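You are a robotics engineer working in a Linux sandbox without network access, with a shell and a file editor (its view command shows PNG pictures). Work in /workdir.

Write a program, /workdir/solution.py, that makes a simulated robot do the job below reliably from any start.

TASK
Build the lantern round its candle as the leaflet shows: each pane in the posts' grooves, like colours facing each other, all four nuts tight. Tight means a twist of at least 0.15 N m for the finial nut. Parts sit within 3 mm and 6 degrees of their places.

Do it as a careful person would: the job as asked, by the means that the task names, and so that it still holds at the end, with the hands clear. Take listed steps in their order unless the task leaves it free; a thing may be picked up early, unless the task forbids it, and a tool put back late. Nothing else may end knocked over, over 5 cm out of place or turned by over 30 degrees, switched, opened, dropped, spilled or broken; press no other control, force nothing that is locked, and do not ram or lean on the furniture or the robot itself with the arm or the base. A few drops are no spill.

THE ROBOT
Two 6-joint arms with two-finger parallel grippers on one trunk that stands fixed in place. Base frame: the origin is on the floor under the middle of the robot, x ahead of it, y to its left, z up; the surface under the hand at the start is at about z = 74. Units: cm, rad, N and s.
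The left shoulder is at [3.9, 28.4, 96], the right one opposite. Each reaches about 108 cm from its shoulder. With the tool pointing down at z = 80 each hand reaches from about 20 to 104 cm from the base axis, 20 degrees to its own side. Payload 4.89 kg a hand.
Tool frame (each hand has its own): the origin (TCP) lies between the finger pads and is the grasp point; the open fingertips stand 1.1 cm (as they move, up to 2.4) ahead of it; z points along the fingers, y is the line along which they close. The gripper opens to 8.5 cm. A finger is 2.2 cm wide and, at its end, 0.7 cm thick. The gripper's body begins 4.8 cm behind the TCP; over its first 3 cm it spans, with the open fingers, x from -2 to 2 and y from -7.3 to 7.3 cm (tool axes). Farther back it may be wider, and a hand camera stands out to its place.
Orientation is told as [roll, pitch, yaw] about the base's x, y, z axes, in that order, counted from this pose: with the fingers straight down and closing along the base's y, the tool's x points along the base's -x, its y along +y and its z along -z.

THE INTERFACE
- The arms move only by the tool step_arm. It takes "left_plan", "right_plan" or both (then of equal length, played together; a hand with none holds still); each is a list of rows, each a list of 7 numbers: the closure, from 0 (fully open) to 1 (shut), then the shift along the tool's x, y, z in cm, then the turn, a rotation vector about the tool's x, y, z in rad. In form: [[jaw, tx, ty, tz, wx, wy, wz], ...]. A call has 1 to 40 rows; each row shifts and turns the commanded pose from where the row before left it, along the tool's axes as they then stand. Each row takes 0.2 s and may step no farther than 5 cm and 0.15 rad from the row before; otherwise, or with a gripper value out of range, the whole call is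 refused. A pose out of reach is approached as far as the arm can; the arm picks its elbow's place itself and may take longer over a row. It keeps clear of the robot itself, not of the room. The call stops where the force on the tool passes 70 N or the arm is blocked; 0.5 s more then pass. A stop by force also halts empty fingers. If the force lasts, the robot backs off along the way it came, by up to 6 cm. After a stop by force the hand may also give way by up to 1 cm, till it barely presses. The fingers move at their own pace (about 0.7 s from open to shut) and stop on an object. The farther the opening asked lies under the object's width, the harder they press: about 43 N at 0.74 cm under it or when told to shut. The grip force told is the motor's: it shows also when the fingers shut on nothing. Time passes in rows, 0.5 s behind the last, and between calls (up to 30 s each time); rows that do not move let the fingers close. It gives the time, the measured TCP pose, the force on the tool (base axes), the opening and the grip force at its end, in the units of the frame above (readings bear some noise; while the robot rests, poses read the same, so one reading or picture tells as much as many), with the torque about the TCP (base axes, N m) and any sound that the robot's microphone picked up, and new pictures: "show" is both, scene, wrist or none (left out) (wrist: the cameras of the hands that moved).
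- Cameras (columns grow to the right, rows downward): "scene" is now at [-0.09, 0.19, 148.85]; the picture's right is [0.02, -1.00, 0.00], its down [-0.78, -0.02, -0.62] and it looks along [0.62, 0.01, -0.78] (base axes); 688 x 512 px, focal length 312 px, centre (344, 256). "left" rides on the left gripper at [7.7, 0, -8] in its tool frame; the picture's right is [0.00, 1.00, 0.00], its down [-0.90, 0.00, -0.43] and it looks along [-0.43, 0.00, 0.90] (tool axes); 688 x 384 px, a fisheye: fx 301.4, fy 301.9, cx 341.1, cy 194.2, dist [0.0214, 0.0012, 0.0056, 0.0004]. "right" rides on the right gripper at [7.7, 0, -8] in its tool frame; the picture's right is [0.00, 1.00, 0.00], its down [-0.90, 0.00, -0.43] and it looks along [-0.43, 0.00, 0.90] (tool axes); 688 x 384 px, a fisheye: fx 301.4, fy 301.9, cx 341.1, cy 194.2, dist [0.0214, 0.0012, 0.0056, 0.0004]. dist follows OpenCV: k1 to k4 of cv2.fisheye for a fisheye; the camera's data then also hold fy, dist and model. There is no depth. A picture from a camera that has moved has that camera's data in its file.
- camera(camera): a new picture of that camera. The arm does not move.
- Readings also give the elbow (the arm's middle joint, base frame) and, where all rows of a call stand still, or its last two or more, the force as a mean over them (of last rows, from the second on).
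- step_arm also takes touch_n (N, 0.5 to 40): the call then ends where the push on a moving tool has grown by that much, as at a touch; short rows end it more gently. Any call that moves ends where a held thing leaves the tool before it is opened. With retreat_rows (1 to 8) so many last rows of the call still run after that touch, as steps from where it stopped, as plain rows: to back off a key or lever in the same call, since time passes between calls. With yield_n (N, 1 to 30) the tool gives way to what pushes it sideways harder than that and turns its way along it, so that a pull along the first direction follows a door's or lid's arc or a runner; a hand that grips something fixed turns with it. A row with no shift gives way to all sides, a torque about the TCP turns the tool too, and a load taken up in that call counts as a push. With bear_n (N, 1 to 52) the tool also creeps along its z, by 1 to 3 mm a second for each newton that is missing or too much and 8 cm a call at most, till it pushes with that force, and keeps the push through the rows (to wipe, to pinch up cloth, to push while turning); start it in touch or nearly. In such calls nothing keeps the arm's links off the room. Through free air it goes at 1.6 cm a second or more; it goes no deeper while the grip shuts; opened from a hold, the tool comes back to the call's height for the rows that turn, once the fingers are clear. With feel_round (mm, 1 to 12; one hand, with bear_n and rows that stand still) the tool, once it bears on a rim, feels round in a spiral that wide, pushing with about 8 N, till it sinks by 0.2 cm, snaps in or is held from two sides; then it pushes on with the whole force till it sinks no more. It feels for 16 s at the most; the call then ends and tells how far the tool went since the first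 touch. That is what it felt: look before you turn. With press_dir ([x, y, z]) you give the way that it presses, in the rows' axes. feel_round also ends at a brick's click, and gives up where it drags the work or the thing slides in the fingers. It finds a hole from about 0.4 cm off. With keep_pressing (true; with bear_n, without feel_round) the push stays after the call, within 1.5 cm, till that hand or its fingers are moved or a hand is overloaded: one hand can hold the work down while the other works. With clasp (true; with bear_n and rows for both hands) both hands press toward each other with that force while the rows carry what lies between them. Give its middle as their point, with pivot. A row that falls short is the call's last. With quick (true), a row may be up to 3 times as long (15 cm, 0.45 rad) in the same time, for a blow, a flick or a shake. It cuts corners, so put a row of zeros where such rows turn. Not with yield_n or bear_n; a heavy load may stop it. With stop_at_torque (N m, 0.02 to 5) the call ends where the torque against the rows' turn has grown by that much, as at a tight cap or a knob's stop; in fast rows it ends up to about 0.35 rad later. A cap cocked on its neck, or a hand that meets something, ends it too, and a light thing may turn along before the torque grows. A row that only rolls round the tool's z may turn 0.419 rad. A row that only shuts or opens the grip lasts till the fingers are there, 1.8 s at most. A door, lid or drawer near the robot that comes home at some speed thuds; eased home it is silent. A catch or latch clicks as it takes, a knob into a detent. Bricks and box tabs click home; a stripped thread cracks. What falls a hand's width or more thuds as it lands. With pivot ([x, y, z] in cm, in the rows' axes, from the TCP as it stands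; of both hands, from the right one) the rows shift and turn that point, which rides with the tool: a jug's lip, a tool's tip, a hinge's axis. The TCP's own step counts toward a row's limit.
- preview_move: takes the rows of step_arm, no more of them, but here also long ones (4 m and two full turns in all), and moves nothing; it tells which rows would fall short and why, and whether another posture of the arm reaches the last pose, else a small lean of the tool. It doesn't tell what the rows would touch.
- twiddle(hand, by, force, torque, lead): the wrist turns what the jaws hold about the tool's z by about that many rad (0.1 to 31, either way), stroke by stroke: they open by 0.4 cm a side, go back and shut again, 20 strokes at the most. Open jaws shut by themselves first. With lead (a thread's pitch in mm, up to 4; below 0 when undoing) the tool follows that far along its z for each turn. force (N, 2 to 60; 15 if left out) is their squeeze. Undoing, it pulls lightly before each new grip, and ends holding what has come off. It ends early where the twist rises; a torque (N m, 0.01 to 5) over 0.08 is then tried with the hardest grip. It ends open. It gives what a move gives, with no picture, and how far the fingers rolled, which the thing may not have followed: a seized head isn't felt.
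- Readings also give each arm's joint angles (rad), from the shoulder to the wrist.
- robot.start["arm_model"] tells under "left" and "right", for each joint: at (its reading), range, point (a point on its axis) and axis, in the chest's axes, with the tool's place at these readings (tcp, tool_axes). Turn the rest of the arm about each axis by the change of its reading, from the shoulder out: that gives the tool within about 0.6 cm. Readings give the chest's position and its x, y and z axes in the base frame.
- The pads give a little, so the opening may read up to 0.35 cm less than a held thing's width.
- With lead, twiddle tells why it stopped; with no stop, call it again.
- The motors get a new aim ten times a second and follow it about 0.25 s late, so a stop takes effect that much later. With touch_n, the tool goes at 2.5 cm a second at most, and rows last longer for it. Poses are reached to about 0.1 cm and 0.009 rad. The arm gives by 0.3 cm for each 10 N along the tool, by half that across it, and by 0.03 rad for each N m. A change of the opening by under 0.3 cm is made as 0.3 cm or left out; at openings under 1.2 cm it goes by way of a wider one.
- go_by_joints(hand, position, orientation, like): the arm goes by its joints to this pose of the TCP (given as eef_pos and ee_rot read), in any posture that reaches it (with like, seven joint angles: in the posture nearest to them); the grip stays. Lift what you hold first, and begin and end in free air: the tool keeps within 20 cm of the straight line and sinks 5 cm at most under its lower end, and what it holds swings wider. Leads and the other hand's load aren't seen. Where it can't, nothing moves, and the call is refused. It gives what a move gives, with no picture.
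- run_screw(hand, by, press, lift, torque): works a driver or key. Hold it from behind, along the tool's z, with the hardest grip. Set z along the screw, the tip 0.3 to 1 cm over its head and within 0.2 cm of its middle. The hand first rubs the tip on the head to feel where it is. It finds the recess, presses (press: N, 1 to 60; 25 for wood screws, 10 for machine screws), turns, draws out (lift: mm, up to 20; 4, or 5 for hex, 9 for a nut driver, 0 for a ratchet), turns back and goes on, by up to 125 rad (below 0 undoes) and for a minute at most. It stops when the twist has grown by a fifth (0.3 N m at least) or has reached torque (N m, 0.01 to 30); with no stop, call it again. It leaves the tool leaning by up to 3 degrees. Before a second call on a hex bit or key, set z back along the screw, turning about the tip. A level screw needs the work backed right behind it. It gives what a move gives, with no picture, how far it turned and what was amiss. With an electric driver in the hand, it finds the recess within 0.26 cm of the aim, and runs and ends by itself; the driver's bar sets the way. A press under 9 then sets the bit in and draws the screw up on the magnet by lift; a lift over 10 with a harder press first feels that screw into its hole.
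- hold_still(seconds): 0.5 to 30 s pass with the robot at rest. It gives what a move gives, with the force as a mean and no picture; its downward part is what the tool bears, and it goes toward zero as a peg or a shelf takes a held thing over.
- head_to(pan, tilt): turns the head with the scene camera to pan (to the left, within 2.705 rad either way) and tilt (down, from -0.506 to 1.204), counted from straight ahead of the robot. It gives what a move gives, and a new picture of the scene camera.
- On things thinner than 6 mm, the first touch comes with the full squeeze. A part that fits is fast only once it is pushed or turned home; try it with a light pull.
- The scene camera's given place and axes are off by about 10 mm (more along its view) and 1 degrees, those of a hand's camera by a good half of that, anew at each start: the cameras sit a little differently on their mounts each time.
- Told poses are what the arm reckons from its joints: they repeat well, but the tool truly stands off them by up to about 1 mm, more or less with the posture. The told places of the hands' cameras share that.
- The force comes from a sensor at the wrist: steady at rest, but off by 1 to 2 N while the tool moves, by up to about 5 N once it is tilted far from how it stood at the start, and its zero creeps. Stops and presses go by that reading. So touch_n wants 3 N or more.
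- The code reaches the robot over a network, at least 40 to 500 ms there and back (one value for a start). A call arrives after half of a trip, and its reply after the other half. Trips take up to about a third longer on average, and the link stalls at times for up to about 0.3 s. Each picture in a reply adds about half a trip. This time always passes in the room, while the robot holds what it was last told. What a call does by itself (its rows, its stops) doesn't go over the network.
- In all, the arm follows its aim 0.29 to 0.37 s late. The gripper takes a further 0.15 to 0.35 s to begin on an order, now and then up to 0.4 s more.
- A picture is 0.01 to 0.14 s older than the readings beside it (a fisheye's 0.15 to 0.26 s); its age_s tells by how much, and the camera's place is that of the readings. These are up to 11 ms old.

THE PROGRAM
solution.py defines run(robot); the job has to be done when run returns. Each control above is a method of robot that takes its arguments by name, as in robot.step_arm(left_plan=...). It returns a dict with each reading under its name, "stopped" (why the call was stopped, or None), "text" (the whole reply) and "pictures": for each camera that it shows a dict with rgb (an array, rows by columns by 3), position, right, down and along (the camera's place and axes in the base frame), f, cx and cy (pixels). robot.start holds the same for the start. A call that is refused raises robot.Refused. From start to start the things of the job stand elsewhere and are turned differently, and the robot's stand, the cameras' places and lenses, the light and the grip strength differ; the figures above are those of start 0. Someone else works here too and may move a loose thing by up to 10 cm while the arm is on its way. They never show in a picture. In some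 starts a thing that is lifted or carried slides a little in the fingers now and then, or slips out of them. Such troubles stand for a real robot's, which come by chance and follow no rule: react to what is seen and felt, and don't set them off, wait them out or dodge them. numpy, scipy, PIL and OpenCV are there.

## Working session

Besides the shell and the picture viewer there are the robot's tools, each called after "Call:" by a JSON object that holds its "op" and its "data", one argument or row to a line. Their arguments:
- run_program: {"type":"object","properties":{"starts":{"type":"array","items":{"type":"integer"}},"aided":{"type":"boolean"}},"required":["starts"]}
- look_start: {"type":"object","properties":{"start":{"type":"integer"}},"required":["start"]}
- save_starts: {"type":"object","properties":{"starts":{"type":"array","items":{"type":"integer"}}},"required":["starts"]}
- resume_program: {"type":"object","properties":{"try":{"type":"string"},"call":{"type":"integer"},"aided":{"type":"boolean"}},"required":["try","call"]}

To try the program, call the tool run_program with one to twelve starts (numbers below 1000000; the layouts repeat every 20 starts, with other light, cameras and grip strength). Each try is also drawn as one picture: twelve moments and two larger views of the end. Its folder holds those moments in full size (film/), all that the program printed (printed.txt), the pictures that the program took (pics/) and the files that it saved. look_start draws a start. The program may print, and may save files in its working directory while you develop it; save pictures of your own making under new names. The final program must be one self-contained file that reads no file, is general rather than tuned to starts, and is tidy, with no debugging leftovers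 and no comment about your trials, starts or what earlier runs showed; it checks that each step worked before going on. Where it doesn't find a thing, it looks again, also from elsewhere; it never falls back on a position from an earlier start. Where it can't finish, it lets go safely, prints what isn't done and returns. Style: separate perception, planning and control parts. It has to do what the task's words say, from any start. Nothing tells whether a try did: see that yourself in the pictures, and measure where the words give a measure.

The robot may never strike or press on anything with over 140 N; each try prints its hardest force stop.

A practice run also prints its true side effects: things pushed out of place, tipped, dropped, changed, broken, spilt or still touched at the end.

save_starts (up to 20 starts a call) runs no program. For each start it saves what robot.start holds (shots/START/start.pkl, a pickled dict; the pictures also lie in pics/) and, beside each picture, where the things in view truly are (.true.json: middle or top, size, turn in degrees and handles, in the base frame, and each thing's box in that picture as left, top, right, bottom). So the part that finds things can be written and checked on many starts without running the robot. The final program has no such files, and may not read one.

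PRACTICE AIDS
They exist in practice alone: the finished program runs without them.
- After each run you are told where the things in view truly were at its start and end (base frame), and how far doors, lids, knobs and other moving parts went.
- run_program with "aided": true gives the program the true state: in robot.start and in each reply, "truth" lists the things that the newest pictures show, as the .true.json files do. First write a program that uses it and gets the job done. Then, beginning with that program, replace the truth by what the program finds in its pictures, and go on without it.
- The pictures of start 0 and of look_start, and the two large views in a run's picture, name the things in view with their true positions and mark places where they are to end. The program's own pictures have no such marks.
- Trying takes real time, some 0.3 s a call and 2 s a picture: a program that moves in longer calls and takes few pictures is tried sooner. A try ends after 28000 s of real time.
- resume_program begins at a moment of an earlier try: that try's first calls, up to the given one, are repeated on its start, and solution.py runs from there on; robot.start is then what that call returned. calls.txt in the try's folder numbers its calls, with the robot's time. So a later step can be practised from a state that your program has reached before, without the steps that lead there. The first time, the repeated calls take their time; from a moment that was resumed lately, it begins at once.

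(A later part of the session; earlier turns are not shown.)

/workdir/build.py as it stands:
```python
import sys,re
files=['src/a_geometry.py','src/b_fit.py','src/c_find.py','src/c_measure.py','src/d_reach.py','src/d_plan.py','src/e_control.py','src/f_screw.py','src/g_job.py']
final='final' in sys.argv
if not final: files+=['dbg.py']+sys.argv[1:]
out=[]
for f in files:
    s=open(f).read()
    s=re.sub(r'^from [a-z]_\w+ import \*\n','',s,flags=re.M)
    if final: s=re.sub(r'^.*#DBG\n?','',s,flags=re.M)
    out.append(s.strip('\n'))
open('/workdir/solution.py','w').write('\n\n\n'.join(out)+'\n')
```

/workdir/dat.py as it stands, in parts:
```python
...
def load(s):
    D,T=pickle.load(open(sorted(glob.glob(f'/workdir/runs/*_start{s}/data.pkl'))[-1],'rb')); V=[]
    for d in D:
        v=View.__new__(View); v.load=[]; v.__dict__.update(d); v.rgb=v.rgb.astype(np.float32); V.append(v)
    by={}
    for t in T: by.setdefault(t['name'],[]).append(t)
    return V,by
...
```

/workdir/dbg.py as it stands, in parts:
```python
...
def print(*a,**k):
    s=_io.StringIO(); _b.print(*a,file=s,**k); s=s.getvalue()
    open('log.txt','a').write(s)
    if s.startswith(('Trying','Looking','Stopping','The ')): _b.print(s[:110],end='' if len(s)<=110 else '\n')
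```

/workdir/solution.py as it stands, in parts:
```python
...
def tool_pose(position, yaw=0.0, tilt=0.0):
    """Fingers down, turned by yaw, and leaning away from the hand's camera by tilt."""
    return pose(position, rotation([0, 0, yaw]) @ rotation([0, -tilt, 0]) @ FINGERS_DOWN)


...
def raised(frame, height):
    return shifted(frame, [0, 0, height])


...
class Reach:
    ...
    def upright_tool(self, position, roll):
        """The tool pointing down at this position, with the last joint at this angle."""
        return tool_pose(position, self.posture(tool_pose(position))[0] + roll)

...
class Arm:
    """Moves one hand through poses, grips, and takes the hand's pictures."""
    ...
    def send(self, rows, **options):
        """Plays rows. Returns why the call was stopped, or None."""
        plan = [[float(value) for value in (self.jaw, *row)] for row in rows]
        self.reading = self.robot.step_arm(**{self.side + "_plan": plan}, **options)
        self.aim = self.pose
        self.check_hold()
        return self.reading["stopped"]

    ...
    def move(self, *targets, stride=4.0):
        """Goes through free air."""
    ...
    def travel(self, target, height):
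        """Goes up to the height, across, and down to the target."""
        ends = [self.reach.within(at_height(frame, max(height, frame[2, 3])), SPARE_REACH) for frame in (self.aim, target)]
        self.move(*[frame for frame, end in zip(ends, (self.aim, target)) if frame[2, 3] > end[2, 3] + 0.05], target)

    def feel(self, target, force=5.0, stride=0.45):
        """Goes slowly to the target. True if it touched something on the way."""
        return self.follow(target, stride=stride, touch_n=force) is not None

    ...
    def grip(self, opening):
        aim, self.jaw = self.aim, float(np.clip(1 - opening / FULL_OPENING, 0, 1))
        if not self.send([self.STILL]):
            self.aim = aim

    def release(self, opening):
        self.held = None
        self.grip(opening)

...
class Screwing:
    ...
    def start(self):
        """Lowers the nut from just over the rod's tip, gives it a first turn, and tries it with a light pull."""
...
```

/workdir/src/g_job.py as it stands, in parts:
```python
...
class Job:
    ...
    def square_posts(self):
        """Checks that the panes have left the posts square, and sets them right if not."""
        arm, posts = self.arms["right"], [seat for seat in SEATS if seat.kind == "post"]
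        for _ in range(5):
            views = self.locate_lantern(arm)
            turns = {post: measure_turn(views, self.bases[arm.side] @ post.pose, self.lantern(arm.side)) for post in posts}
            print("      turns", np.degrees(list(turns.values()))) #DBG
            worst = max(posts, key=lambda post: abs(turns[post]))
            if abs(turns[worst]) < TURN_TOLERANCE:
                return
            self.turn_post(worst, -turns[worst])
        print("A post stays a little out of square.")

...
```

```bash
cd /workdir && cat src/d_plan.py src/d_reach.py
```

```text
from d_reach import *
# =============================================================================
# Planning: the order of work, grips and free ways
# =============================================================================

# The leaflet's steps after the base. Poses count from the base; a post's grooves face its x and y.
SEATS = [
    Thing("candle", pose(BASE_FLOOR * UP)),
    *(Thing("post", upright(at + BASE_FLOOR * UP, (2 + n) * QUARTER)) for n, at in enumerate(corners(ROD_OFFSET))),
    *(Thing("pane", upright(BASE_FLOOR * UP, n * QUARTER) @ pose([0, ROD_OFFSET, 0]), ("violet", "amber")[n % 2])
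      for n in (3, 1, 0, 2)),
    Thing("roof", pose((BASE_FLOOR + POST_HEIGHT) * UP)),
    *(Thing("nut", pose(corners(ROD_OFFSET)[n] + (BASE_FLOOR + POST_HEIGHT + ROOF_PLATE) * UP)) for n in (0, 2, 1, 3)),
]


@dataclass(frozen=True)
class Handling:
    contacts: tuple     # heights over the foot at which the pads may bear, the best first
    ahead: float        # how far that is ahead of the TCP
    opening: float      # the opening for closing in
    width: tuple        # the openings that mean a good hold
    grips: int          # in how many turns the part can be gripped
    turns: int          # in how many turns it fits its seat
    entry: float        # height over the table at which its foot meets the lantern


HANDLING = {
    "candle": Handling((2.7, 4.1), 0.8, 6.5, (3.9, 4.6), 24, 24, RING_TOP),
    "post": Handling((7.9, 9.4), 0.6, 3.6, (1.8, 2.2), 4, 1, ROD_TOP),
    "pane": Handling((9.3,), 0.9, 2.6, (0.15, 0.45), 2, 2, BASE_FLOOR + POST_HEIGHT),
    "roof": Handling((3.1,), 1.3, 5.5, (3.3, 3.8), 8, 4, ROD_TOP),
    "nut": Handling((0.8,), 1.85, 4.2, (2.2, 2.75), 24, 24, ROD_TOP),
}
# The parts that stand by themselves, with contacts and ahead for when they have toppled.
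SIDE_GRIPS = {"candle": ((3.3, 2.5), 1.0), "post": ((7.5, 5.5, 9.5, 3.5, 1.5), 2.7), "nut": ((0.7, 1.3), 2.0)}
TILTS, SLANTS = (0.0, 0.2, -0.2, 0.35, -0.35, 0.5, -0.5), (QUARTER / 2, 0.5, 0.2, QUARTER, 1.15, 2.0, 1.5 * QUARTER)
SPARE_REACH, WRIST_RADIUS, MOST_LEAN, NEAREST_SPOT = 0.6, 6.0, 0.9, 41.0


def grip_on(contact, ahead, yaw=0.0, tilt=0.0):
    """The tool's pose in the part's frame."""
    return tool_pose(contact * UP, yaw, tilt) @ pose(-ahead * UP)


def grips_on(thing, tilts):
    """The grips to try on a thing, in groups from the best on. A tilted tool is held higher, to spare its fingertips."""
    handling = HANDLING[thing.kind]
    yaws = 2 * np.pi * np.arange(handling.grips) / handling.grips
    if thing.toppled:
        contacts, ahead = SIDE_GRIPS[thing.kind]
        return [[grip_on(contact, ahead, yaw, side * slant) for yaw in yaws for side in (1, -1)]
                for slant in SLANTS for contact in contacts]
    return [[grip_on(contact + 0.9 * abs(tilt), handling.ahead, yaw, tilt) for yaw in yaws]
            for tilt in tilts for contact in handling.contacts]


@cache
def hand_skin(opening):
    """Points on the gripper and its camera, in the tool frame."""
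    tip, half = fingertip(opening), opening / 2
    solids = [block(2.0, 7.3, 4.5, (0, 0, -9.2)), cylinder(3.9, 8, (0, 0, -17.2)),
              block(1.3, 2.2, 4.6, (-4.3, 0, -12.3)), block(1.75, 2.0, 3.8, (8.05, 0, -11.6))]
    for side in (-1, 1):
        solids += [block(1.1, 0.68, 3.8, (0, side * (half + 0.68), tip - 3.8)),
                   block(1.75, 1.6, tip + 0.9, (0, side * (half + 1.6), -4.7)),
                   block(1.75, 0.7, 1.5, (0, side * (half + 3.9), -4.7))]
    return np.concatenate([solid.skin(0.9) for solid in solids])


def load_skin(held):
    return np.concatenate([solid.skin(0.9) for solid in held.solids])


def safe_height(things, tool, held=None):
    """The TCP's height at which hand and load pass over everything but the leaflet."""
    tops = [thing.top for thing in things if thing.kind != "leaflet"]
    points = hand_skin(2.0) if held is None else np.concatenate([hand_skin(2.0), load_skin(held)])
    return max(tops) + 1.5 - (points @ tool[2, :3]).min()


def feasible(reach, tool, kind, table):
    """Whether the arm can take this pose, with the pads about level and the hand off the table."""
    return (-tool[2, 2] > np.cos(MOST_LEAN) and abs(tool[2, 1]) < 0.3
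            and reach.slack(tool) >= SPARE_REACH and reach.allows(tool)
            and carry_points(tool, hand_skin(HANDLING[kind].width[0]))[:, 2].min() > table + 0.15)


def clearance(reach, tool, held, things):
    """The least room that the hand has on its way between this pose and the safe height."""
    if not feasible(reach, tool, held.kind, table_under(things)):
        return -np.inf
    solids = [solid for thing in things if thing.kind == "leaflet" or gap(thing.pose, tool) < 30 for solid in thing.solids]
    least, top = 3.0, safe_height(things, tool, held)
    for z in np.linspace(tool[2, 3], top, 2 + int(max(top - tool[2, 3], 0) / 2.5)):
        frame = reach.within(at_height(tool, z), SPARE_REACH)
        points = hand_skin(HANDLING[held.kind].opening)
        if gap(frame, tool) > 0.01:
            if held.kind not in ROUND:
                return -np.inf
            points = np.concatenate([points, load_skin(held)])
        points, wrist = carry_points(frame, points), np.array(reach.posture(frame)[1:3])
        for solid in solids:
            least = min(least, solid.distance(points).min(), solid.distance(wrist).min() - WRIST_RADIUS)
        if least < 0:
            break
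    return least


@dataclass
class Transfer:
    """Which hand takes which thing by which grip to which seat; place is the seat's pose in the turn chosen."""
    side: str
    thing: Thing
    grip: np.ndarray
    seat: Thing
    place: np.ndarray


@dataclass
class Planner:
    """Finds transfers among the things as they stand. Each method gives the best one of its kind, or None."""
    hands: dict             # for each side, the arm's reach and its tool's pose
    base: np.ndarray
    things: list
    table_top: np.ndarray   # spots well within the table's edge
    margin: float = 0.4     # the room that a hand wants when it picks something up

    def others(self, thing):
        return [other for other in self.things if other is not thing]

    def ways_to_pick(self, thing, grips):
        """For each of the grips that a hand can take on the thing: side, grip and cost."""
        for (side, (reach, now)), grip in product(self.hands.items(), grips):
            pick = thing.pose @ grip
            room = clearance(reach, pick, Thing(thing.kind, inverse(grip)), self.others(thing))
            if room >= self.margin:
                effort = 0.04 * abs(pick[1, 3] - reach.shoulder[1]) + 0.15 * abs(reach.unwound_yaw(pick) - reach.unwound_yaw(now))
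                yield side, grip, effort + 3 * abs(pick[2, 1]) - min(room, 2.5) - 0.3 * min(reach.slack(pick), 3)

    def transfer(self, thing, seats, tilts=TILTS):
        """Brings the thing to one of the seats, by the best grip and then in their order."""
        turns = HANDLING[thing.kind].turns
        for grips in grips_on(thing, tilts):
            picks = list(self.ways_to_pick(thing, grips))
            for seat in seats:
                options, rooms = [], {}
                for (side, grip, cost), turn in product(picks, range(turns)):
                    place = seat.pose @ upright([0, 0, 0], 2 * np.pi * turn / turns)
                    reach, tool = self.hands[side][0], self.base @ place @ grip
                    key = side, *np.round(tool[:3, 1:3].ravel(), 1)
                    if key not in rooms:
                        rooms[key] = clearance(reach, tool, Thing(thing.kind, inverse(grip)), self.others(thing))
                    if rooms[key] > 0.1:
                        effort = (0.1 * abs(reach.unwound_yaw(tool) - reach.unwound_yaw(thing.pose @ grip))
                                  + 0.05 * gap(tool @ NOMINAL_MOUNT, self.base) - min(rooms[key], 1.5))
                        options.append((cost + effort, Transfer(side, thing, grip, seat, place)))
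                if options:
                    return min(options, key=lambda option: option[0])[1]
        return None

    def assembly(self, thing, seats):
        """Brings the thing to a seat that nothing has fallen on. A nut can only be screwed on with the tool upright."""
        fallen = [solid for other in self.others(thing) if other.toppled for solid in other.solids]
        seats = [seat for seat in seats
                 if all(solid.distance(load_skin(Thing(seat.kind, self.base @ seat.pose))).min() > 0.3 for solid in fallen)]
        return self.transfer(thing, seats, TILTS[:1] if thing.kind == "nut" else TILTS)

    def open_spots(self, thing, standing=True):
        """Seats for the thing on the table, counted from the base: in the open, and where both hands can reach."""
        shape, spots = SHAPES[thing.kind][0], np.insert(self.table_top[::37], 2, self.base[2, 3], axis=1)
        room = np.min([solid.distance(spots + 0.1 * UP) for other in self.others(thing) for solid in other.solids], 0)
        room = np.minimum(room, np.linalg.norm(spots - self.base[:3, 3], axis=1) - 14) - (not standing) * shape.height / 2
        merit = np.minimum(room, 9) - 0.1 * np.linalg.norm(spots - thing.pose[:3, 3], axis=1)
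        handy = [spots[n] for n in np.argsort(-merit) if room[n] > 4 and NEAREST_SPOT < spots[n, 0] < self.base[0, 3]
                 and all(reach.slack(tool_pose(spots[n] + 25 * UP)) > 3 for reach, _ in self.hands.values())][:60:20]
        if standing:
            places = [upright(spot, turn * QUARTER) for spot in handy for turn in range(1 if thing.kind in ROUND else 4)]
        else:
            places = [lying(spot + (shape.half[0] + shape.radius) * UP, turn * QUARTER) @ pose(-shape.height / 2 * UP)
                      for spot in handy for turn in (1, 3, 0, 2)]
        return [Thing(thing.kind, inverse(self.base) @ place) for place in places]

    def standing_aside(self, thing):
        """Stands the thing in the open."""
        return self.transfer(thing, self.open_spots(thing)) if thing.kind in SIDE_GRIPS else None

    def laying_aside(self, thing):
        """Lays a toppled thing down in the open, in such a way that it can be stood up from there."""
        rest = replace(self, things=self.others(thing))
        seats = [seat for seat in self.open_spots(thing, standing=False)
                 if rest.standing_aside(Thing(thing.kind, self.base @ seat.pose))]
        return self.transfer(thing, seats)

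    def aside(self, thing):
        return self.standing_aside(thing) or (self.laying_aside(thing) if thing.toppled else None)

    def making_room(self, thing):
        """Moves a nut away that stands close to the thing."""
        def distance(nut):
            return min(solid.distance(nut.pose[:3, 3]) for solid in thing.solids)

        nuts = sorted((other for other in self.others(thing) if other.kind == "nut"), key=distance)
        return next(filter(None, (self.aside(nut) for nut in nuts if distance(nut) < 6)), None)

    def next_step(self, parts, seats):
        """Gets one of the parts nearer to one of the seats. Toppled parts go first."""
        toppled, standing = ([part for part in parts if part.toppled == down] for down in (True, False))
        order = ((self.aside, toppled), (partial(self.assembly, seats=seats), standing), (self.aside, standing),
                 (self.making_room, parts))
        return next(filter(None, (plan(thing) for plan, group in order for thing in group)), None)
from c_measure import *
# =============================================================================
# Planning: what an arm can reach
# =============================================================================


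class Reach:
    """The geometry of one arm, elbow up, taken from the robot's own model of it."""

    WRIST_STOP, TIGHTEST_FOLD, TRUNK_ROOM = 2.95, 27.0, 30.0

    def __init__(self, start, side):
        model = start["arm_model"][side]
        points, across = np.array(model["point"]), np.array(model["axis"][1])
        spans = np.diff(points, axis=0)
        lengths = np.linalg.norm(spans - np.outer(spans @ across, across), axis=1)
        self.shoulder = points[0] + start["chest position"]
        self.offset = (points[5] - points[0]) @ across
        self.span = lengths[2] + lengths[3]
        self.drop = (model["tcp"] - points[5]) @ np.array(model["tool_axes"][2])
        wrist = model["tcp"] - self.drop * np.array(model["tool_axes"][2])
        self.knuckle = np.linalg.norm(wrist - points[5])

    def posture(self, tool):
        """The arm's heading, its wrist's two joints (base frame) and the last joint's angle."""
        wrist = tool[:3, 3] - self.drop * tool[:3, 2]
        x, y, _ = wrist - self.shoulder
        heading = np.arctan2(y, x) - np.arcsin(self.offset / max(np.hypot(x, y), 20))
        out = np.cross(tool[:3, 2], [-np.sin(heading), np.cos(heading), 0])
        out /= np.linalg.norm(out)
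        return heading, wrist, wrist - self.knuckle * out, np.arctan2(-out @ tool[:3, 1], -out @ tool[:3, 0])

    def slack(self, tool):
        """How many cm farther the arm could stretch; below zero where the pose is too far away."""
        inner = self.posture(tool)[2]
        return self.span - np.sqrt(max(((inner - self.shoulder) ** 2).sum() - self.offset ** 2, 0))

    def allows(self, tool):
        """Whether the wrist keeps off its stop, the shoulder and the trunk."""
        _, outer, inner, roll = self.posture(tool)
        return (abs(roll) < self.WRIST_STOP and np.linalg.norm(inner - self.shoulder) > self.TIGHTEST_FOLD
                and np.hypot(*outer[:2]) > self.TRUNK_ROOM)

    def unwound_yaw(self, tool):
        """The tool's yaw, counted so that the last joint needn't pass its stop."""
        heading, _, _, roll = self.posture(tool)
        return heading + roll + wrapped(yaw_of(tool) - heading - roll)

    def upright_tool(self, position, roll):
        """The tool pointing down at this position, with the last joint at this angle."""
        return tool_pose(position, self.posture(tool_pose(position))[0] + roll)

    def within(self, tool, spare=1.5):
        """The pose, drawn toward the shoulder as far as need be."""
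        for _ in range(4):
            lack = spare - self.slack(tool)
            if lack <= 0:
                break
            heading = self.posture(tool)[0]
            tool = shifted(tool, -1.05 * lack * np.array([np.cos(heading), np.sin(heading), 0]))
        return tool

    def path(self, start, end, stride):
        """Poses from start to end that ease in and out and stay within reach."""
        yaws = [self.unwound_yaw(frame) for frame in (start, end)]
        first, last = (rotation([0, 0, -yaw]) @ frame[:3, :3] for yaw, frame in zip(yaws, (start, end)))
        swing, way = rotation_vector(first.T @ last), end[:3, 3] - start[:3, 3]
        spare = min(1.0, self.slack(start), self.slack(end)) - 0.3
        size = max(np.linalg.norm(way) / stride, (abs(yaws[1] - yaws[0]) + np.linalg.norm(swing)) / 0.14)
        for count in range(int(np.ceil(size + 1e-6)), 400):
            steps = np.array([0.35, 0.7, *np.ones(count - 2), 0.7, 0.35] if count > 2 and stride > 1 else np.ones(count))
            frames = [self.within(pose(start[:3, 3] + part * way,
                                       rotation([0, 0, yaws[0] + part * (yaws[1] - yaws[0])])
                                       @ first @ rotation(part * swing)), spare)
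                      for part in np.cumsum(steps) / steps.sum()]
            if np.linalg.norm(np.diff([frame[:3, 3] for frame in [start, *frames]], axis=0), axis=1).max() < 4.9:
                break
        return frames
```

```bash
cd /workdir && grep -l "Refused\|refused\|Traceback" runs/*/printed.txt runs/*/log.txt 2>/dev/null | head; cat src/c_find.py
```

```text
runs/010_start4/printed.txt
runs/011_start4/printed.txt
runs/015_start1/printed.txt
runs/015_start2/printed.txt
runs/015_start3/printed.txt
runs/026_start3/printed.txt
from b_fit import *
# =============================================================================
# Perception: finding the parts on the table
# =============================================================================

CELL = 0.25
GRID_X, GRID_Y = np.arange(26, 122, CELL), np.arange(-58, 58, CELL)
GRID = np.stack(np.meshgrid(GRID_X, GRID_Y, indexing="ij"), -1)
MATERIALS = ("wood", "timber", "iron", "brass", "amber", "violet", "wax", "paper")


def tints(rgb):
    """Redness, blueness and lightness on a log scale, so that light and colour cast only shift them."""
    red, green, blue = np.moveaxis(np.log(np.maximum(rgb, 0) + 6), -1, 0)
    return np.stack([red - green, blue - green, green], -1)


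def wood_tint(views, table):
    """The table's redness and blueness in one camera's views."""
    spots = np.insert(GRID[48:260:6, 70:400:6].reshape(-1, 2), 2, table, axis=1)
    seen = [tints(view.colours(view.project(spots[view.sees(spots)]))) for view in views]
    return np.median(np.concatenate(seen), 0)[:2]


def ramp(values, low, high):
    return np.clip((values - low) / (high - low), 0, 1)


def materials(view):
    """For each pixel, how much it looks like each material, and whether it shows the table's things at all."""
    red, blue, light = np.moveaxis(tints(cv2.GaussianBlur(view.rgb, (0, 0), 1.0)) - [*view.wood, 0], -1, 0)
    pixels = np.stack(np.meshgrid(np.arange(0, red.shape[1], 2), np.arange(0, red.shape[0], 2)), -1)
    valid = view.sees((view.eye + 30 * view.rays(pixels)).reshape(-1, 3)).reshape(pixels.shape[:2])
    valid = cv2.erode(cv2.resize(valid.astype(np.uint8), red.shape[::-1]), np.ones((7, 7))) > 0
    bare = valid & (np.abs(red) < 0.04) & (np.abs(blue) < 0.06)
    light = light - np.median(light[bare if bare.sum() > 2000 else valid])
    orange = red - 0.1 + 0.17 * blue
    grey = ramp(blue, 0.12, 0.19) * ramp(red, 0.04, -0.04)
    dark = ramp(blue, 0.0, 0.07) * ramp(red, 0.07, 0.02)
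    found = {
        "wood": ramp(np.abs(red), 0.09, 0.05) * ramp(np.abs(blue), 0.13, 0.08) * ramp(light, -0.7, -0.5),
        "timber": ramp(red, 0.04, 0.08) * ramp(np.abs(blue + 0.1), 0.28, 0.2) * ramp(light, -0.15, -0.3),
        "iron": np.maximum(grey * ramp(light, -0.2, -0.4), dark * ramp(light, -0.7, -0.9)),
        "brass": ramp(blue, -0.18, -0.32) * ramp(orange, 0.03, -0.02),
        "amber": ramp(blue, -0.22, -0.38) * ramp(orange, 0.02, 0.08),
        "violet": ramp(blue, 0.2, 0.4) * ramp(red, 0.03, 0.1),
        "wax": ramp(blue - red, 0.11, 0.17) * ramp(blue - red, 0.32, 0.26) * ramp(light, -0.1, 0.1),
        "paper": ramp(blue - red, 0.22, 0.3) * ramp(red, 0.04, -0.04) * ramp(light, -0.3, -0.1),
    }
    return [(layer * valid).astype(np.float32) for layer in (*(found[name] for name in MATERIALS), valid)]


class Evidence:
    """What a set of views tells about each spot above the table."""

    def __init__(self, views, table):
        self.views, self.table = views, table
        self.layers = [materials(view) for view in views]
        self.sums = {}

    def seen_at(self, height, pictures):
        """For each view, its weight at each spot of this height, and its pictures drawn onto the grid."""
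        points = np.insert(GRID, 2, self.table + height, axis=2)
        for view, layers in zip(self.views, pictures):
            pixels, way = view.project(points).astype(np.float32), view.eye - points
            yield ((np.maximum(way[..., 2], 0) / np.linalg.norm(way, axis=-1)) ** 3,
                   np.array([cv2.remap(layer, pixels, None, cv2.INTER_LINEAR) for layer in layers]))

    def votes(self, height):
        """For each material, the weight of the views that show it at this height; under "all", of all views."""
        if height not in self.sums:
            total = sum(weight * layers for weight, layers in self.seen_at(height, self.layers))
            self.sums[height] = dict(zip((*MATERIALS, "all"), total.astype(np.float32)))
        return self.sums[height]

    def edges(self, height):
        """How well the views agree on an edge at this height, as a complex number at twice the angle of its normal."""
        total, pictures = 0, [(tints(view.rgb)[..., 2], layers[-1]) for view, layers in zip(self.views, self.layers)]
        for weight, (light, valid) in self.seen_at(height, pictures):
            slope = np.einsum("a,aij->ij", [1, 1j], np.gradient(cv2.GaussianBlur(light, (0, 0), 0.7)))
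            total = total + weight * valid * slope ** 2 / (np.abs(slope) ** 2 + 0.04 ** 2)
        return total / (self.votes(height)["all"] + 0.1)

    def share(self, material, height):
        votes = self.votes(height)
        return votes[material] / (votes["all"] + 0.1)

    def outline(self, height, *names, against=("wood", "paper")):
        """Where the materials show and next to no view sees what lies beneath."""
        seen, bare = (sum(self.votes(height)[name] for name in group) for group in (names, against))
        return seen / (seen + 2.5 * bare + 0.1)


def stencil(half, yaw=0.0, radius=0.0, middle=(0, 0)):
    """A rounded rectangle as an averaging kernel for maps of the grid."""
    size = int((np.hypot(*half) + radius + np.hypot(*middle)) / CELL) + 1
    cells = np.stack(np.mgrid[-size:size + 1, -size:size + 1], -1) * CELL
    beyond = np.maximum(np.abs(cells @ rotation([0, 0, yaw])[:2, :2] - middle) - half, 0)
    return ramp(np.linalg.norm(beyond, axis=-1), radius + CELL, radius).astype(np.float32)


def mean_under(layer, kernel):
    return cv2.filter2D(layer, -1, kernel / kernel.sum(), borderType=cv2.BORDER_CONSTANT)


def standing_out(layer, half, yaw=0.0, radius=0.0, rim=1.5):
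    """For each spot, by how much the layer is higher within the outline than in a rim round it."""
    inner, outer = stencil(half, yaw, radius), stencil(half, yaw, radius + rim)
    inside, whole = mean_under(layer, inner), mean_under(layer, outer)
    return (inside - whole) * outer.sum() / (outer.sum() - inner.sum())


def ground_of(frame, half, radius):
    """The cells of the grid that lie under a rounded rectangle."""
    return Solid(frame, half, 1, radius).distance(np.insert(GRID, 2, frame[2, 3] + 0.5, axis=2)) < 0


class Finder:
    """Picks things out of the evidence one by one; what is found hides its ground from later searches."""

    def __init__(self, evidence):
        self.share, self.outline, self.edges, self.table = evidence.share, evidence.outline, evidence.edges, evidence.table
        count, patches, areas, _ = cv2.connectedComponentsWithStats((self.share("wood", 0) > 0.8).astype(np.uint8))
        self.free = np.zeros(GRID.shape[:2], np.uint8)
        if count > 1:
            bare = patches == 1 + areas[1:, cv2.CC_STAT_AREA].argmax()
            cv2.fillConvexPoly(self.free, cv2.convexHull(np.argwhere(bare)[:, ::-1]), 1)
        self.table_area = cv2.erode(self.free, np.ones((9, 9)))
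        self.top = GRID[cv2.erode(self.free, np.ones((65, 65))) > 0]

    def best(self, merit, yaws=(0.0,), foot=0.0):
        """The highest merit among the free spots and the yaws, and the pose that has it."""
        maps = np.array([merit(yaw) * self.free for yaw in yaws])
        turn, row, column = np.unravel_index(maps.argmax(), maps.shape)
        return float(maps[turn, row, column]), upright([*GRID[row, column], self.table + foot], yaws[turn])

    def cover(self, frame, half, radius):
        self.free[ground_of(frame, half, radius)] = 0

    def leaflet(self):
        paper = self.outline(0.3, "paper", against=("wood",))

        def merit(yaw):
            strip, apron = stencil((1, LEAFLET_HALF), yaw, 0, (1, 0)), stencil((1, LEAFLET_HALF), yaw, 0, (-1, 0))
            ends = sum(stencil((1, 2), yaw, 0, (1, side * (LEAFLET_HALF + 2))) for side in (-1, 1))
            return mean_under(paper, strip) - mean_under(paper, apron) - 0.5 * mean_under(paper, ends)

        merit, frame = self.best(merit, np.radians(np.arange(-30, 31, 1.5)))
        if merit < 0.45:
            return []
        behind = ground_of(frame @ pose([30, 0, 0]), (30, LEAFLET_HALF), 0.3)
        self.free[behind] = self.table_area[behind] = 0
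        return [Thing("leaflet", frame)]

    def plates(self, kinds):
        """The wide things. The surest goes first, since they resemble each other."""
        iron, timber = self.outline(1.0, "iron"), self.outline(1.6, "timber")
        filled = self.outline(2.2, "timber", "amber", "violet")
        knob = mean_under(self.share("brass", KNOB_TOP), stencil((0, 0), 0, 1.2))
        signs = {"base": (iron, -knob, QUARTER), "roof": (iron, knob - 1, QUARTER),
                 "board": (timber, 0, QUARTER), "rack": (filled, 0, np.pi)}

        def search(kind):
            layer, bonus, period = signs[kind]
            return self.best(lambda yaw: standing_out(layer, SHAPES[kind][0].half, yaw) + 0.5 * bonus,
                             np.arange(-period / 2, period / 2, np.radians(3)))

        things = []
        for kind in sorted(kinds, key=lambda kind: -search(kind)[0]):
            merit, frame = search(kind)
            print(kind, round(merit, 2)) #DBG
            if merit > 0.3:
                things.append(Thing(kind, frame))
                self.cover(frame, SHAPES[kind][0].half, 0.5)
        return things

    def small_things(self, kind, count, layer, half, radius):
        """Up to so many things of this outline."""
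        yaws = np.arange(6) * QUARTER / 6 if half else (0.0,)
        merits = {yaw: standing_out(layer, (half, half), yaw, radius, 1.0) for yaw in yaws}
        things = []
        for _ in range(count):
            merit, frame = self.best(merits.get, yaws)
            print(kind, round(merit, 2), end="; ") #DBG
            if merit < 0.5:
                break
            things.append(Thing(kind, frame))
            self.cover(frame, (0, 0), 2 * (half + radius))
        return things

    def along(self, layer, points):
        return resample(layer, (points[:, 1::-1] - GRID[0, 0, ::-1]) / CELL).mean()

    def posts(self, board):
        """The posts on the board's pegs."""
        column = mean_under(np.min([self.share("iron", height) for height in (5, 8.5, 12)], 0), stencil((0, 0), 0, 0.5))
        column = cv2.dilate(column, np.ones((5, 5)))
        frames = [raised(board.pose @ pose(peg), BOARD_TOP) for peg in corners(PEG_OFFSET)]
        print("posts", [round(float(self.along(column, frame[None, :3, 3])), 2) for frame in frames]) #DBG
        return [Thing("post", frame) for frame in frames if self.along(column, frame[None, :3, 3]) > 0.58]

    def panes(self, rack):
        """The panes in the rack's slots."""
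        things, line = [], np.outer(np.linspace(-3, 3, 13), [1, 0, 0])

        def merit(colour, offsets):
            return self.along(self.share(colour, PANE_HEIGHT - 0.3), carry_points(rack.pose, offsets))

        for slot in RACK_SLOTS:
            best, colour, y = max((merit(colour, line + [0, y, 0]), colour, y)
                                  for colour in ("amber", "violet") for y in slot + np.arange(-0.8, 0.81, 0.1))
            print("pane", colour, round(float(best), 2), round(y - slot, 1), end="; ") #DBG
            if best > 0.7:
                ends = np.outer(np.linspace(-0.8, 0, 5), [1, 0, 0]) + [PANE_HALF, 0, 0]
                x = max(np.arange(-2, 2.01, 0.1), key=lambda x: sum(
                    merit(colour, side * ends + [x, y, 0]) - merit(colour, side * (ends + [1, 0, 0]) + [x, y, 0])
                    for side in (-1, 1)))
                print(round(x, 1), end="; ") #DBG
                things.append(Thing("pane", rack.pose @ pose([x, y, RACK_FLOOR]), colour))
        return things

    def peaks(self, layer, count, things):
        """The places of the layer's highest peaks, each on the table or on the plate that is there."""
        layer = layer * self.table_area
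        for _ in range(count):
            spot = GRID[np.unravel_index(layer.argmax(), layer.shape)]
            frame = upright([*spot, ground_under(things, spot)])
            layer[ground_of(frame, (0, 0), 3)] = 0
            yield frame

    def stray_nuts(self, count, things):
        """Up to so many nuts that have fallen onto a plate."""
        merits = np.zeros(GRID.shape[:2])
        for plate in sorted((thing.solids[0] for thing in things if thing.kind in PLATES), key=lambda plate: plate.top):
            brass = self.outline(plate.top - self.table + NUT_COLLAR, "brass", against=("wood", "timber", "iron"))
            ground = ground_of(plate.frame, plate.half, 0.5)
            merits[ground] = standing_out(brass, (0, 0), 0, NUT_RADIUS - 0.1, 1.0)[ground]
        for thing in things:
            if thing.kind in ("base", "roof", "nut"):
                merits[ground_of(thing.pose, (0, 0), 2.3 if thing.kind == "nut" else DOME_RADIUS)] = 0
        frames = list(self.peaks(merits, count, things))
        print("stray nuts", [(round(float(self.along(merits, frame[None, :3, 3])), 2), frame[:3, 3]) for frame in frames]) #DBG
        return [Thing("nut", frame) for frame in frames if self.along(merits, frame[None, :3, 3]) > 0.4]

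    def stray_candles(self, things):
        """Guesses at how a candle stands or lies that has fallen."""
        wax = np.max([self.share("wax", height) for height in (2 * CANDLE_RADIUS, CANDLE_HEIGHT + BASE_FLOOR)], 0)
        frames = list(self.peaks(standing_out(wax, (0, 0), 0, CANDLE_RADIUS - 0.5), 2, things))
        return frames + [lying(frame[:3, 3] + CANDLE_RADIUS * UP, yaw) @ pose(-CANDLE_HEIGHT / 2 * UP)
                         for frame in frames for yaw in np.arange(6) * np.pi / 6]

    def stray_posts(self, things):
        """Guesses at how a post stands, lies or leans that has fallen."""
        column = standing_out(np.min([self.share("iron", height) for height in (5, 8, 10.5)], 0), (0, 0), 0, 0.7)
        for post in things:
            if post.kind == "post":
                column[ground_of(post.pose, (0, 0), 1.9)] = 0
        standing = [frame @ upright([0, 0, 0], yaw) for frame in self.peaks(column, 2, things) for yaw in (-0.5, 0, 0.5)]
        return standing + self.toppled_posts()

    def toppled_posts(self, count=8):
        """The likeliest poses of an iron bar that has two straight edges along its top."""
        heights, margin = np.arange(1, 11, 0.65), ((0, 0), (60, 60), (60, 60))
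        iron = np.pad([self.outline(height, "iron", against=("wood", "paper", "timber")) * self.table_area for height in heights], margin)
        edges = np.pad([self.edges(height).astype(np.complex64) for height in heights], margin)
        feet = 2 * np.argwhere(cv2.dilate(iron[0], np.ones((5, 5)))[::2, ::2] > 0.4)
        axis = np.outer(np.linspace(0.5, POST_HEIGHT - 0.5, 8), UP)
        beside = np.concatenate([axis + [0, 1.8, 0], axis - [0, 1.8, 0], np.outer([-0.8, POST_HEIGHT + 0.8], UP)])
        ridges = np.concatenate([axis + [-POST_HALF, side * POST_HALF, 0] for side in (-1, 1)])

        def mean_at(volume, points):
            rows, columns = (feet[:, None] + np.round(points[:, :2] / CELL).astype(int)).transpose(2, 0, 1)
            return volume[np.abs(points[:, 2:] - heights).argmin(1), rows, columns].mean(1)

        guesses = []
        for yaw in np.radians(np.arange(0, 360, 5)) if len(feet) else ():
            lines = np.array([cv2.dilate(layer, np.ones((2, 2))) for layer in -(edges * np.exp(-2j * yaw)).real.astype(np.float32)])
            for slope, lift in product((0, 0.14, 0.28, 0.5, 0.75, 1.0), (0, BOARD_TOP)):
                frame = lying((POST_HALF + lift) * UP, yaw, slope)
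                merits = (mean_at(iron, carry_points(frame, axis)) - 0.5 * mean_at(iron, carry_points(frame, beside))
                          + mean_at(lines, carry_points(frame, ridges)))
                guesses += [(merits[n], shifted(frame, [*(GRID[0, 0] + (feet[n] - 60) * CELL), self.table]))
                            for n in np.argsort(-merits)[:40]]
        chosen, middle = [], pose(POST_HEIGHT / 2 * UP)
        for merit, frame in sorted(guesses, key=lambda guess: -guess[0])[:4000]:
            if len(chosen) < count and all(gap(frame @ middle, other @ middle) > 1.5 for other in chosen):
                print("        guess", round(merit, 2), (frame @ middle)[:3, 3], frame[:3, 2]) #DBG
                chosen.append(frame)
        return chosen

    def base(self, roofed=False):
        """Roughly where the lantern stands, or None."""
        self.leaflet()
        if roofed:
            height = BASE_FLOOR + POST_HEIGHT + ROOF_PLATE
            layer = self.outline(height, "iron", "brass")
            merit, frame = self.best(lambda yaw: standing_out(layer, SHAPES["roof"][0].half, yaw),
                                     np.arange(-QUARTER / 2, QUARTER / 2, np.radians(3)))
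            return frame if merit > 0.3 else None
        return next((thing.pose for thing in self.plates(["base", "roof"]) if thing.kind == "base"), None)

    def all_round(self, base, wanted):
        """Everything that stands beside the lantern; wanted tells how many of each kind there should be."""
        self.cover(base, SHAPES["base"][0].half, 0.5)
        things = self.leaflet() + self.plates(["board", "rack"] + ["roof"] * wanted["roof"])
        posts = [post for board in things if board.kind == "board" for post in self.posts(board)]
        column = np.min([self.outline(height, "iron", "timber") for height in (2, 5, 8, 10.5)], 0)
        things += posts + self.small_things("post", wanted["post"] - len(posts), column, POST_HALF - 0.1, 0)
        things += [pane for rack in things if rack.kind == "rack" for pane in self.panes(rack)]
        things += self.small_things("candle", wanted["candle"], self.share("wax", CANDLE_HEIGHT), 0, CANDLE_RADIUS - 0.1)
        return things + self.small_things("nut", wanted["nut"], self.outline(NUT_COLLAR, "brass"), 0, NUT_RADIUS - 0.1)
```

```bash
cd /workdir && for b in $(ls runs | cut -d_ -f1 | sort -u); do n=$(ls -d runs/${b}_* | wc -l); echo -n "$b($n): "; for d in runs/${b}_*; do f=$d/log.txt; [ -f $f ] || f=$d/printed.txt; e=$(grep -oh "the [a-z ]* left the" $f 2>/dev/null | sed 's/^the //; s/ left the//' | sort | uniq -c | awk '{printf "%s%s%s ",$1,$2,$3}'); s=$(grep -c "^Stopping" $f 2>/dev/null); [ -n "$e" -o "$s" != 0 ] && echo -n "[${d##*start}: $e$([ "$s" != 0 ] && echo STOP)] "; done; echo; done 2>/dev/null | tail -20
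```

```text
013(1): 
014(1): 
015(4): 
016(8): 
017(1): 
018(1): [0: STOP] 
019(8): [3: STOP] [4: STOP] [5: STOP] [6: STOP] [7: 1nut ] [8: 1post STOP] 
020(8): [11: STOP] [8: 1nut ] 
021(12): [12: 1post STOP] [16: STOP] [18: 3nut ] [19: STOP] [2: 1candle STOP] 
022(4): [20: 1candle 2post STOP] [24: 1candle 2post STOP] [29: 1candle 1post STOP] [35: 2post STOP] 
023(4): [42: 2post STOP] [44: 1candle 2post STOP] [49: 1candle 2post STOP] [52: 2post STOP] 
024(1): 
025(8): [22: 1amberpane ] [26: 3nut STOP] [27: STOP] 
026(4): [25: STOP] 
027(3): 
028(4): [26: 3nut ] 
029(4): [12: 2post STOP] [19: 1candle STOP] [2: 2post STOP] [7: 2post STOP] 
030(8): [31: 1amberpane ] [34: 1nut ] [37: 2nut ] 
031(8): [47: 1nut 3post ] 
032(8): 
```

```bash
cd /workdir && cat t_twist.py; cat t_nut.py | head -30; grep -h "tighten" runs/032_*/log.txt | sed 's/ *tighten//g' | head -40; tail -5 runs/032_start54/calls.txt | cut -c1-200
```

```text
_sq=Job.square_posts
def _sq2(self):
    global GROOVE_PLAY
    if int(abs(self.arms['left'].robot.start['left_eef_pos'][0])*100)%3==0 and not hasattr(self,'_tw'):
        self._tw=1; GROOVE_PLAY=0.22; print('FORCED TWIST')
        self.turn_post(SEATS[1+int(abs(self.arms['left'].robot.start['left_eef_pos'][1])*100)%4],1); GROOVE_PLAY=0.11
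    return _sq(self)
Job.square_posts=_sq2
# practice hook: scatters the nuts on purpose before they are needed
_fill=Job.fill; _did=[0]
def _fill2(self,name):
    if name=='nut' and not _did[0]:
        _did[0]=1; st=self.arms['left'].robot.start
        r=np.random.default_rng(int(abs(st['left_eef_pos'][0])*100+abs(st['right_eef_pos'][1])*1e4))
        nuts=[t for t in self.loose if t.kind=='nut']; base=self.bases['left']
        where=['open','open',['board','rack'][r.integers(2)],['roof','board','rack'][r.integers(3)]]
        for nut,w in zip(nuts,where):
          try:
            tr=self.settle(lambda: self.planner().standing_aside(nut))
            if tr is None: continue
            arm=self.arms[tr.side]; self.pick_up(tr)
            if w=='open': p=(base@tr.place)[:3,3]+[0,0,7]; tilt=r.choice([.8,1.0,1.2]); yaw=r.uniform(-1,1)*.6
            elif w=='roof': p=carry_points(base,[[-5.2,0,14.9],[0,5.2,14.9],[0,-5.2,14.9]][r.integers(3)]); tilt=0; yaw=0.8
            else:
                T=next(t for t in self.loose if t.kind==w); p=carry_points(T.pose,[r.uniform(-1.5,1.5),r.uniform(-1.5,1.5),0]); p[2]=T.top+3.2; tilt=0; yaw=0
            print('SCATTER',w,p,tilt)
            self.go(arm,arm.reach.within(tool_pose(p,yaw,tilt))); arm.release(4.5); arm.send([arm.STILL]*5); self.rise(arm)
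            self.loose.append(Thing('nut',upright([p[0],p[1],self.table])))
          except Setback as e: print('scatter failed',e); self.free_hands()
        self.survey()
    return _fill(self,name)
Job.fill=_fill2
 0.3
 0.09 0.11 0.17 0.25 0.23 0.2 0.21 0.37
 0.06 0.08 0.09 0.09 0.16 0.23 0.22 0.34
 -0.07 0.08 0.09 0.13 0.18 0.2 0.26 0.39
 0.05 0.06 0.04 0.07 0.07 0.04 0.03 -0.02 -0.03 -0.08 0.09 0.1 0.11 0.14 0.2 0.22
 -0.05 0.0 0.05 0.07 0.07 0.08 0.11 0.11 0.16 0.09 0.22 0.17 0.31
 0.1 0.13 0.19 0.24 0.32
 -0.02 0.01 0.02 0.02 0.04 0.05 0.07 0.08 0.1 0.16 0.15 0.28 0.22 0.2 0.25
 0.13 0.16 0.21 0.25 0.3
 0.07 0.19 0.28 0.36
 -0.05 0.03 0.05 0.08 0.1 0.11 0.15 0.21 0.3
 0.49
 -0.04 -0.11 0.17 0.28 0.34
 0.24 0.25 0.25 0.29 0.43
 0.07 0.09 0.15 0.11 0.07 0.07 -0.05 -0.09 -0.02 0.18 0.17 0.3
 0.09 0.04 -0.01 -0.11 0.25 0.42
 0.49
 0.16 0.17 0.19 0.22 0.04 0.06 -0.06 -0.06 0.01 0.25 0.3
 0.55
 0.03 -0.11 -0.05 0.32
 0.22 0.19 0.14 0.1 0.11 0.05 0.0 -0.03 -0.1 0.08 0.34
 0.11 0.17 0.17 0.19 0.17 0.14 0.11 0.09 0.06 0.0 -0.04 -0.09 0.09 0.17 0.19 0.24
 0.03 0.04 0.05 0.08 0.11 0.07 0.06 0.04 -0.03 -0.08 0.05 0.13 0.11 0.25 0.23
 0.15 0.13 0.09 0.02 0.0 -0.01 -0.06 -0.09 0.27 0.32
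 0.16 0.08 0.02 0.01 -0.04 -0.15 0.25 0.46
 0.32
 0.11 0.06 0.0 -0.11 0.1 0.46
 -0.12 0.1 0.44
 0.11 0.12 0.18 0.13 0.14 0.08 0.03 -0.02 -0.11 0.09 0.22 0.23 0.31
 0.06 0.02 -0.04 -0.07 -0.03 0.19 0.19 0.19 0.27 0.33
 0.08 0.11 0.17 0.21 0.28 0.32
 0.16 0.14 0.18 0.23 0.35
615 1295.8 s step_arm
616 1297.1 s step_arm
617 1299.4 s step_arm
618 1303.6 s step_arm
619 1304.9 s step_arm
```

```bash
cd /workdir && cat t_entry.py | head -40; grep -E "nut from|stroke" runs/032_start51/log.txt | awk '/nut from/{if(l)print l; print; next}{l=$0}END{print l}' | cut -c1-150; tail -2 runs/032_start51/calls.txt; ls shots | head -30
```

```text
# practice hook: maps the window in which a pane enters
_enter=Job.enter; _k=[0]
def _enter2(self,arm,goal):
    if arm.held.kind!='pane' or goal[2,3]<self.table+1.0: return _enter(self,arm,goal)
    _k[0]+=1
    if _k[0] in (1,3):
        top,start=arm.aim[2,3],arm.height_over(goal)
        def dip(x,y,d):
            arm.centre_load(goal@upright([x,y,0],d/4.3))
            at=P(inverse(goal)@arm.load_pose); R=goal[:3,:3].T
            f0,m0=arm.force,np.array(arm.reading[arm.side+'_moment'])
            t=arm.feel(raised(arm.aim,-1.0),4,0.15); h=arm.height_over(goal)
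            f1,m1=arm.force,np.array(arm.reading[arm.side+'_moment'])
            s=''
            if t:
                arm.follow(raised(arm.aim,-0.15)); f2,m2=arm.force,np.array(arm.reading[arm.side+'_moment'])
                r=(arm.load_pose[:3,3]-arm.pose[:3,3])/100
                s=f"| pressed h {arm.height_over(goal):.2f} F {R@(f2-f0)} M {R@(m2-m0)} Mfoot {R@(m2-m0-np.cross(r,f2-f0))}"
            print(f"DIP {x:5.2f} {y:5.2f} {d:5.2f} at {at[0]:5.2f} {at[1]:5.2f} {at[5]*4.3:5.2f} {'CAUGHT' if t else 'in    '} h {h:.2f} F {R@(f1-f0)} M {R@(m1-m0)}",s)
            arm.follow(at_height(arm.aim,top)); return not t
        ys=[0,.05,-.05,.1,-.1,.15,-.15,.2,-.2,.27,-.27]; ok=[y for y in ys if dip(0,y,0)]
        y=np.mean(ok) if ok else 0
        ds=[.05,-.05,.1,-.1,.15,-.15,.22,-.22]; ok=[0]*bool(ok)+[d for d in ds if dip(0,y,d)]
        d=np.mean(ok) if ok else 0
        for x in (0,.1,-.1,.2,-.2,.3,-.3): dip(x,y,d)
        self.jostled=True
    _enter(self,arm,goal)
    if _k[0]==3:
        self.lower(arm,goal); arm.release(2.2); raise SystemExit
Job.enter=_enter2
_run=run
def run(robot):
    try: _run(robot)
    except SystemExit: pass
   t=713.1 right nut from [ 85.651 -31.519] yaw 0.79 tilt 0.0 to [ 5.2  5.2 12.5]
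      stroke 2.19 [71.28  2.69 89.12] [-0.6  0.   0.3] -0.01 2.41 stopped in row 8 (right hand): the torque grew by the amount asked; the commanded po
   t=873.5 right nut from [79.116 -5.862] yaw -2.62 tilt 0.0 to [-5.2 -5.2 12.5]
      stroke 1.99 [60.92 -7.67 89.18] [0.3 1.7 0.4] -0.02 2.41 stopped in row 7 (right hand): the torque grew by the amount asked; the commanded pose 
   t=1038.2 right nut from [ 62.531 -17.04 ] yaw 1.05 tilt 0.0 to [-5.2  5.2 12.5]
      stroke 2.07 [60.79  2.6  89.22] [-0.7 -0.1  0.7] -0.07 2.55 stopped in row 6 (right hand): the torque grew by the amount asked; the commanded po
   t=1180.0 right nut from [52.156 -3.278] yaw -0.0 tilt 0.0 to [ 5.2 -5.2 12.5]
      stroke 1.98 [71.33 -7.67 89.19] [ 0.2 -0.2  0.3] -0.03 2.41 stopped in row 7 (right hand): the torque grew by the amount asked; the commanded po
635 1331.0 s step_arm
636 1332.3 s step_arm
0
1
10
11
12
13
14
15
16
17
18
19
2
3
4
5
6
7
8
9
```

```bash
cd /workdir && python3 - <<'E'
import pickle,json
st=pickle.load(open('shots/11/start.pkl','rb'))
import numpy as np
def cv(o):
    if isinstance(o,dict): return {k:cv(v) for k,v in o.items()}
    if isinstance(o,(list,tuple,np.ndarray)): return [cv(v) for v in o]
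    return o if isinstance(o,str) else float(o)
open('t_tight.py','w').write("MODEL="+repr(cv(st['arm_model']))+'''
WAY=1
def run(robot):
    robot.start.setdefault('arm_model',MODEL)
    arm=Arm(robot,'right')
    for x,y in ((71.28,2.69),(60.92,-7.67),(60.79,2.6),(71.33,-7.67)):
        p=np.array([x,y,89.18]); arm.grip(4.0)
        arm.travel(arm.reach.upright_tool(p+[0,0,3],0.5),104)
        arm.feel(arm.reach.upright_tool(p,0.5)); idle=arm.twist; arm.grip(0); a0=arm.wrist_angle; out=[]
        for k in range(30):
            arm.send([[0,0,0,0,0,0.008*WAY]]*2+[arm.STILL]*2); out.append(round(arm.twist-idle,2))
            if (arm.twist-idle)*WAY>=0.17: break
        _b.print(x,y,'opening',arm.opening,'wrist turned',round(arm.wrist_angle-a0,3),out)
        arm.release(4.0); arm.move(raised(arm.aim,6))
    arm.travel(tool_pose([45,-50,104]),104)
    robot.camera(camera='scene')
''')
E
python3 build.py t_tight.py; grep -c . solution.py
```

```text
1762
```

Call:
{"op": "resume_program", "data": {
  "try": "032_start51",
  "call": 636
}}

```text
start 51: the program ran to its end; ended at 1405 s after 39 calls; force stops 0; side effects: none; picture: runs/033_start51/film.png
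truly, at the start (base frame, cm): lantern candle middle [60.9, -32.4, 76.9], turned 112.0 degrees; grooved post middle [70.3, 22.1, 80.9], turned -105.0 degrees; grooved post middle [68.6, 15.7, 80.9], turned -105.0 degrees; grooved post middle [76.7, 20.4, 80.9], turned -105.0 degrees; grooved post middle [75.0, 14.0, 80.9], turned -105.0 degrees; amber pane middle [74.3, -16.2, 80.2], turned 6.0 degrees; violet pane middle [75.7, -28.2, 80.2], turned 6.0 degrees; amber pane middle [74.8, -20.2, 80.2], turned 6.0 degrees; violet pane middle [75.2, -24.2, 80.2], turned 6.0 degrees; lantern roof middle [45.6, 14.6, 76.1], turned 110.0 degrees; finial nut middle [62.4, -17.0, 75.1], turned 174.0 degrees; finial nut middle [85.6, -31.5, 75.1], turned 62.0 degrees; finial nut middle [79.0, -5.9, 75.1], turned 108.0 degrees; finial nut middle [52.1, -3.3, 75.1], turned 173.0 degrees; peg board middle [72.6, 18.1, 75.5], turned -105.0 degrees; lantern base middle [66.0, -2.5, 80.7], turned -90.0 degrees
truly, at the end (base frame, cm): lantern candle middle [65.9, -2.5, 78.1], turned 112.0 degrees; grooved post middle [60.8, -7.8, 80.7], turned 0.0 degrees; grooved post middle [71.2, -7.7, 80.7], turned 90.0 degrees; grooved post middle [71.3, 2.6, 80.7], turned 180.0 degrees; grooved post middle [60.8, 2.6, 80.7], turned -90.0 degrees; amber pane middle [60.9, -2.6, 80.6], turned 90.0 degrees; violet pane middle [65.9, 2.7, 80.6], turned 0.0 degrees; amber pane middle [71.3, -2.6, 80.6], turned 90.0 degrees; violet pane middle [66.0, -7.7, 80.6], turned 0.0 degrees; lantern roof middle [65.9, -2.5, 88.3], turned 90.0 degrees; finial nut middle [60.8, 2.7, 87.6], turned -104.0 degrees; finial nut middle [71.2, 2.7, 87.6], turned 169.0 degrees; finial nut middle [60.8, -7.7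, 87.6], turned 40.0 degrees; finial nut middle [71.2, -7.7, 87.6], turned -52.0 degrees
71.28 2.69 opening 2.48 wrist turned 0.011 [0.21]
60.92 -7.67 opening 2.55 wrist turned 0.043 [0.11, 0.09, 0.18]
60.79 2.6 opening 2.41 wrist turned 0.063 [0.01, 0.11, 0.12, 0.15, 0.2]
71.33 -7.67 opening 2.55 wrist turned 0.007 [0.2]
```

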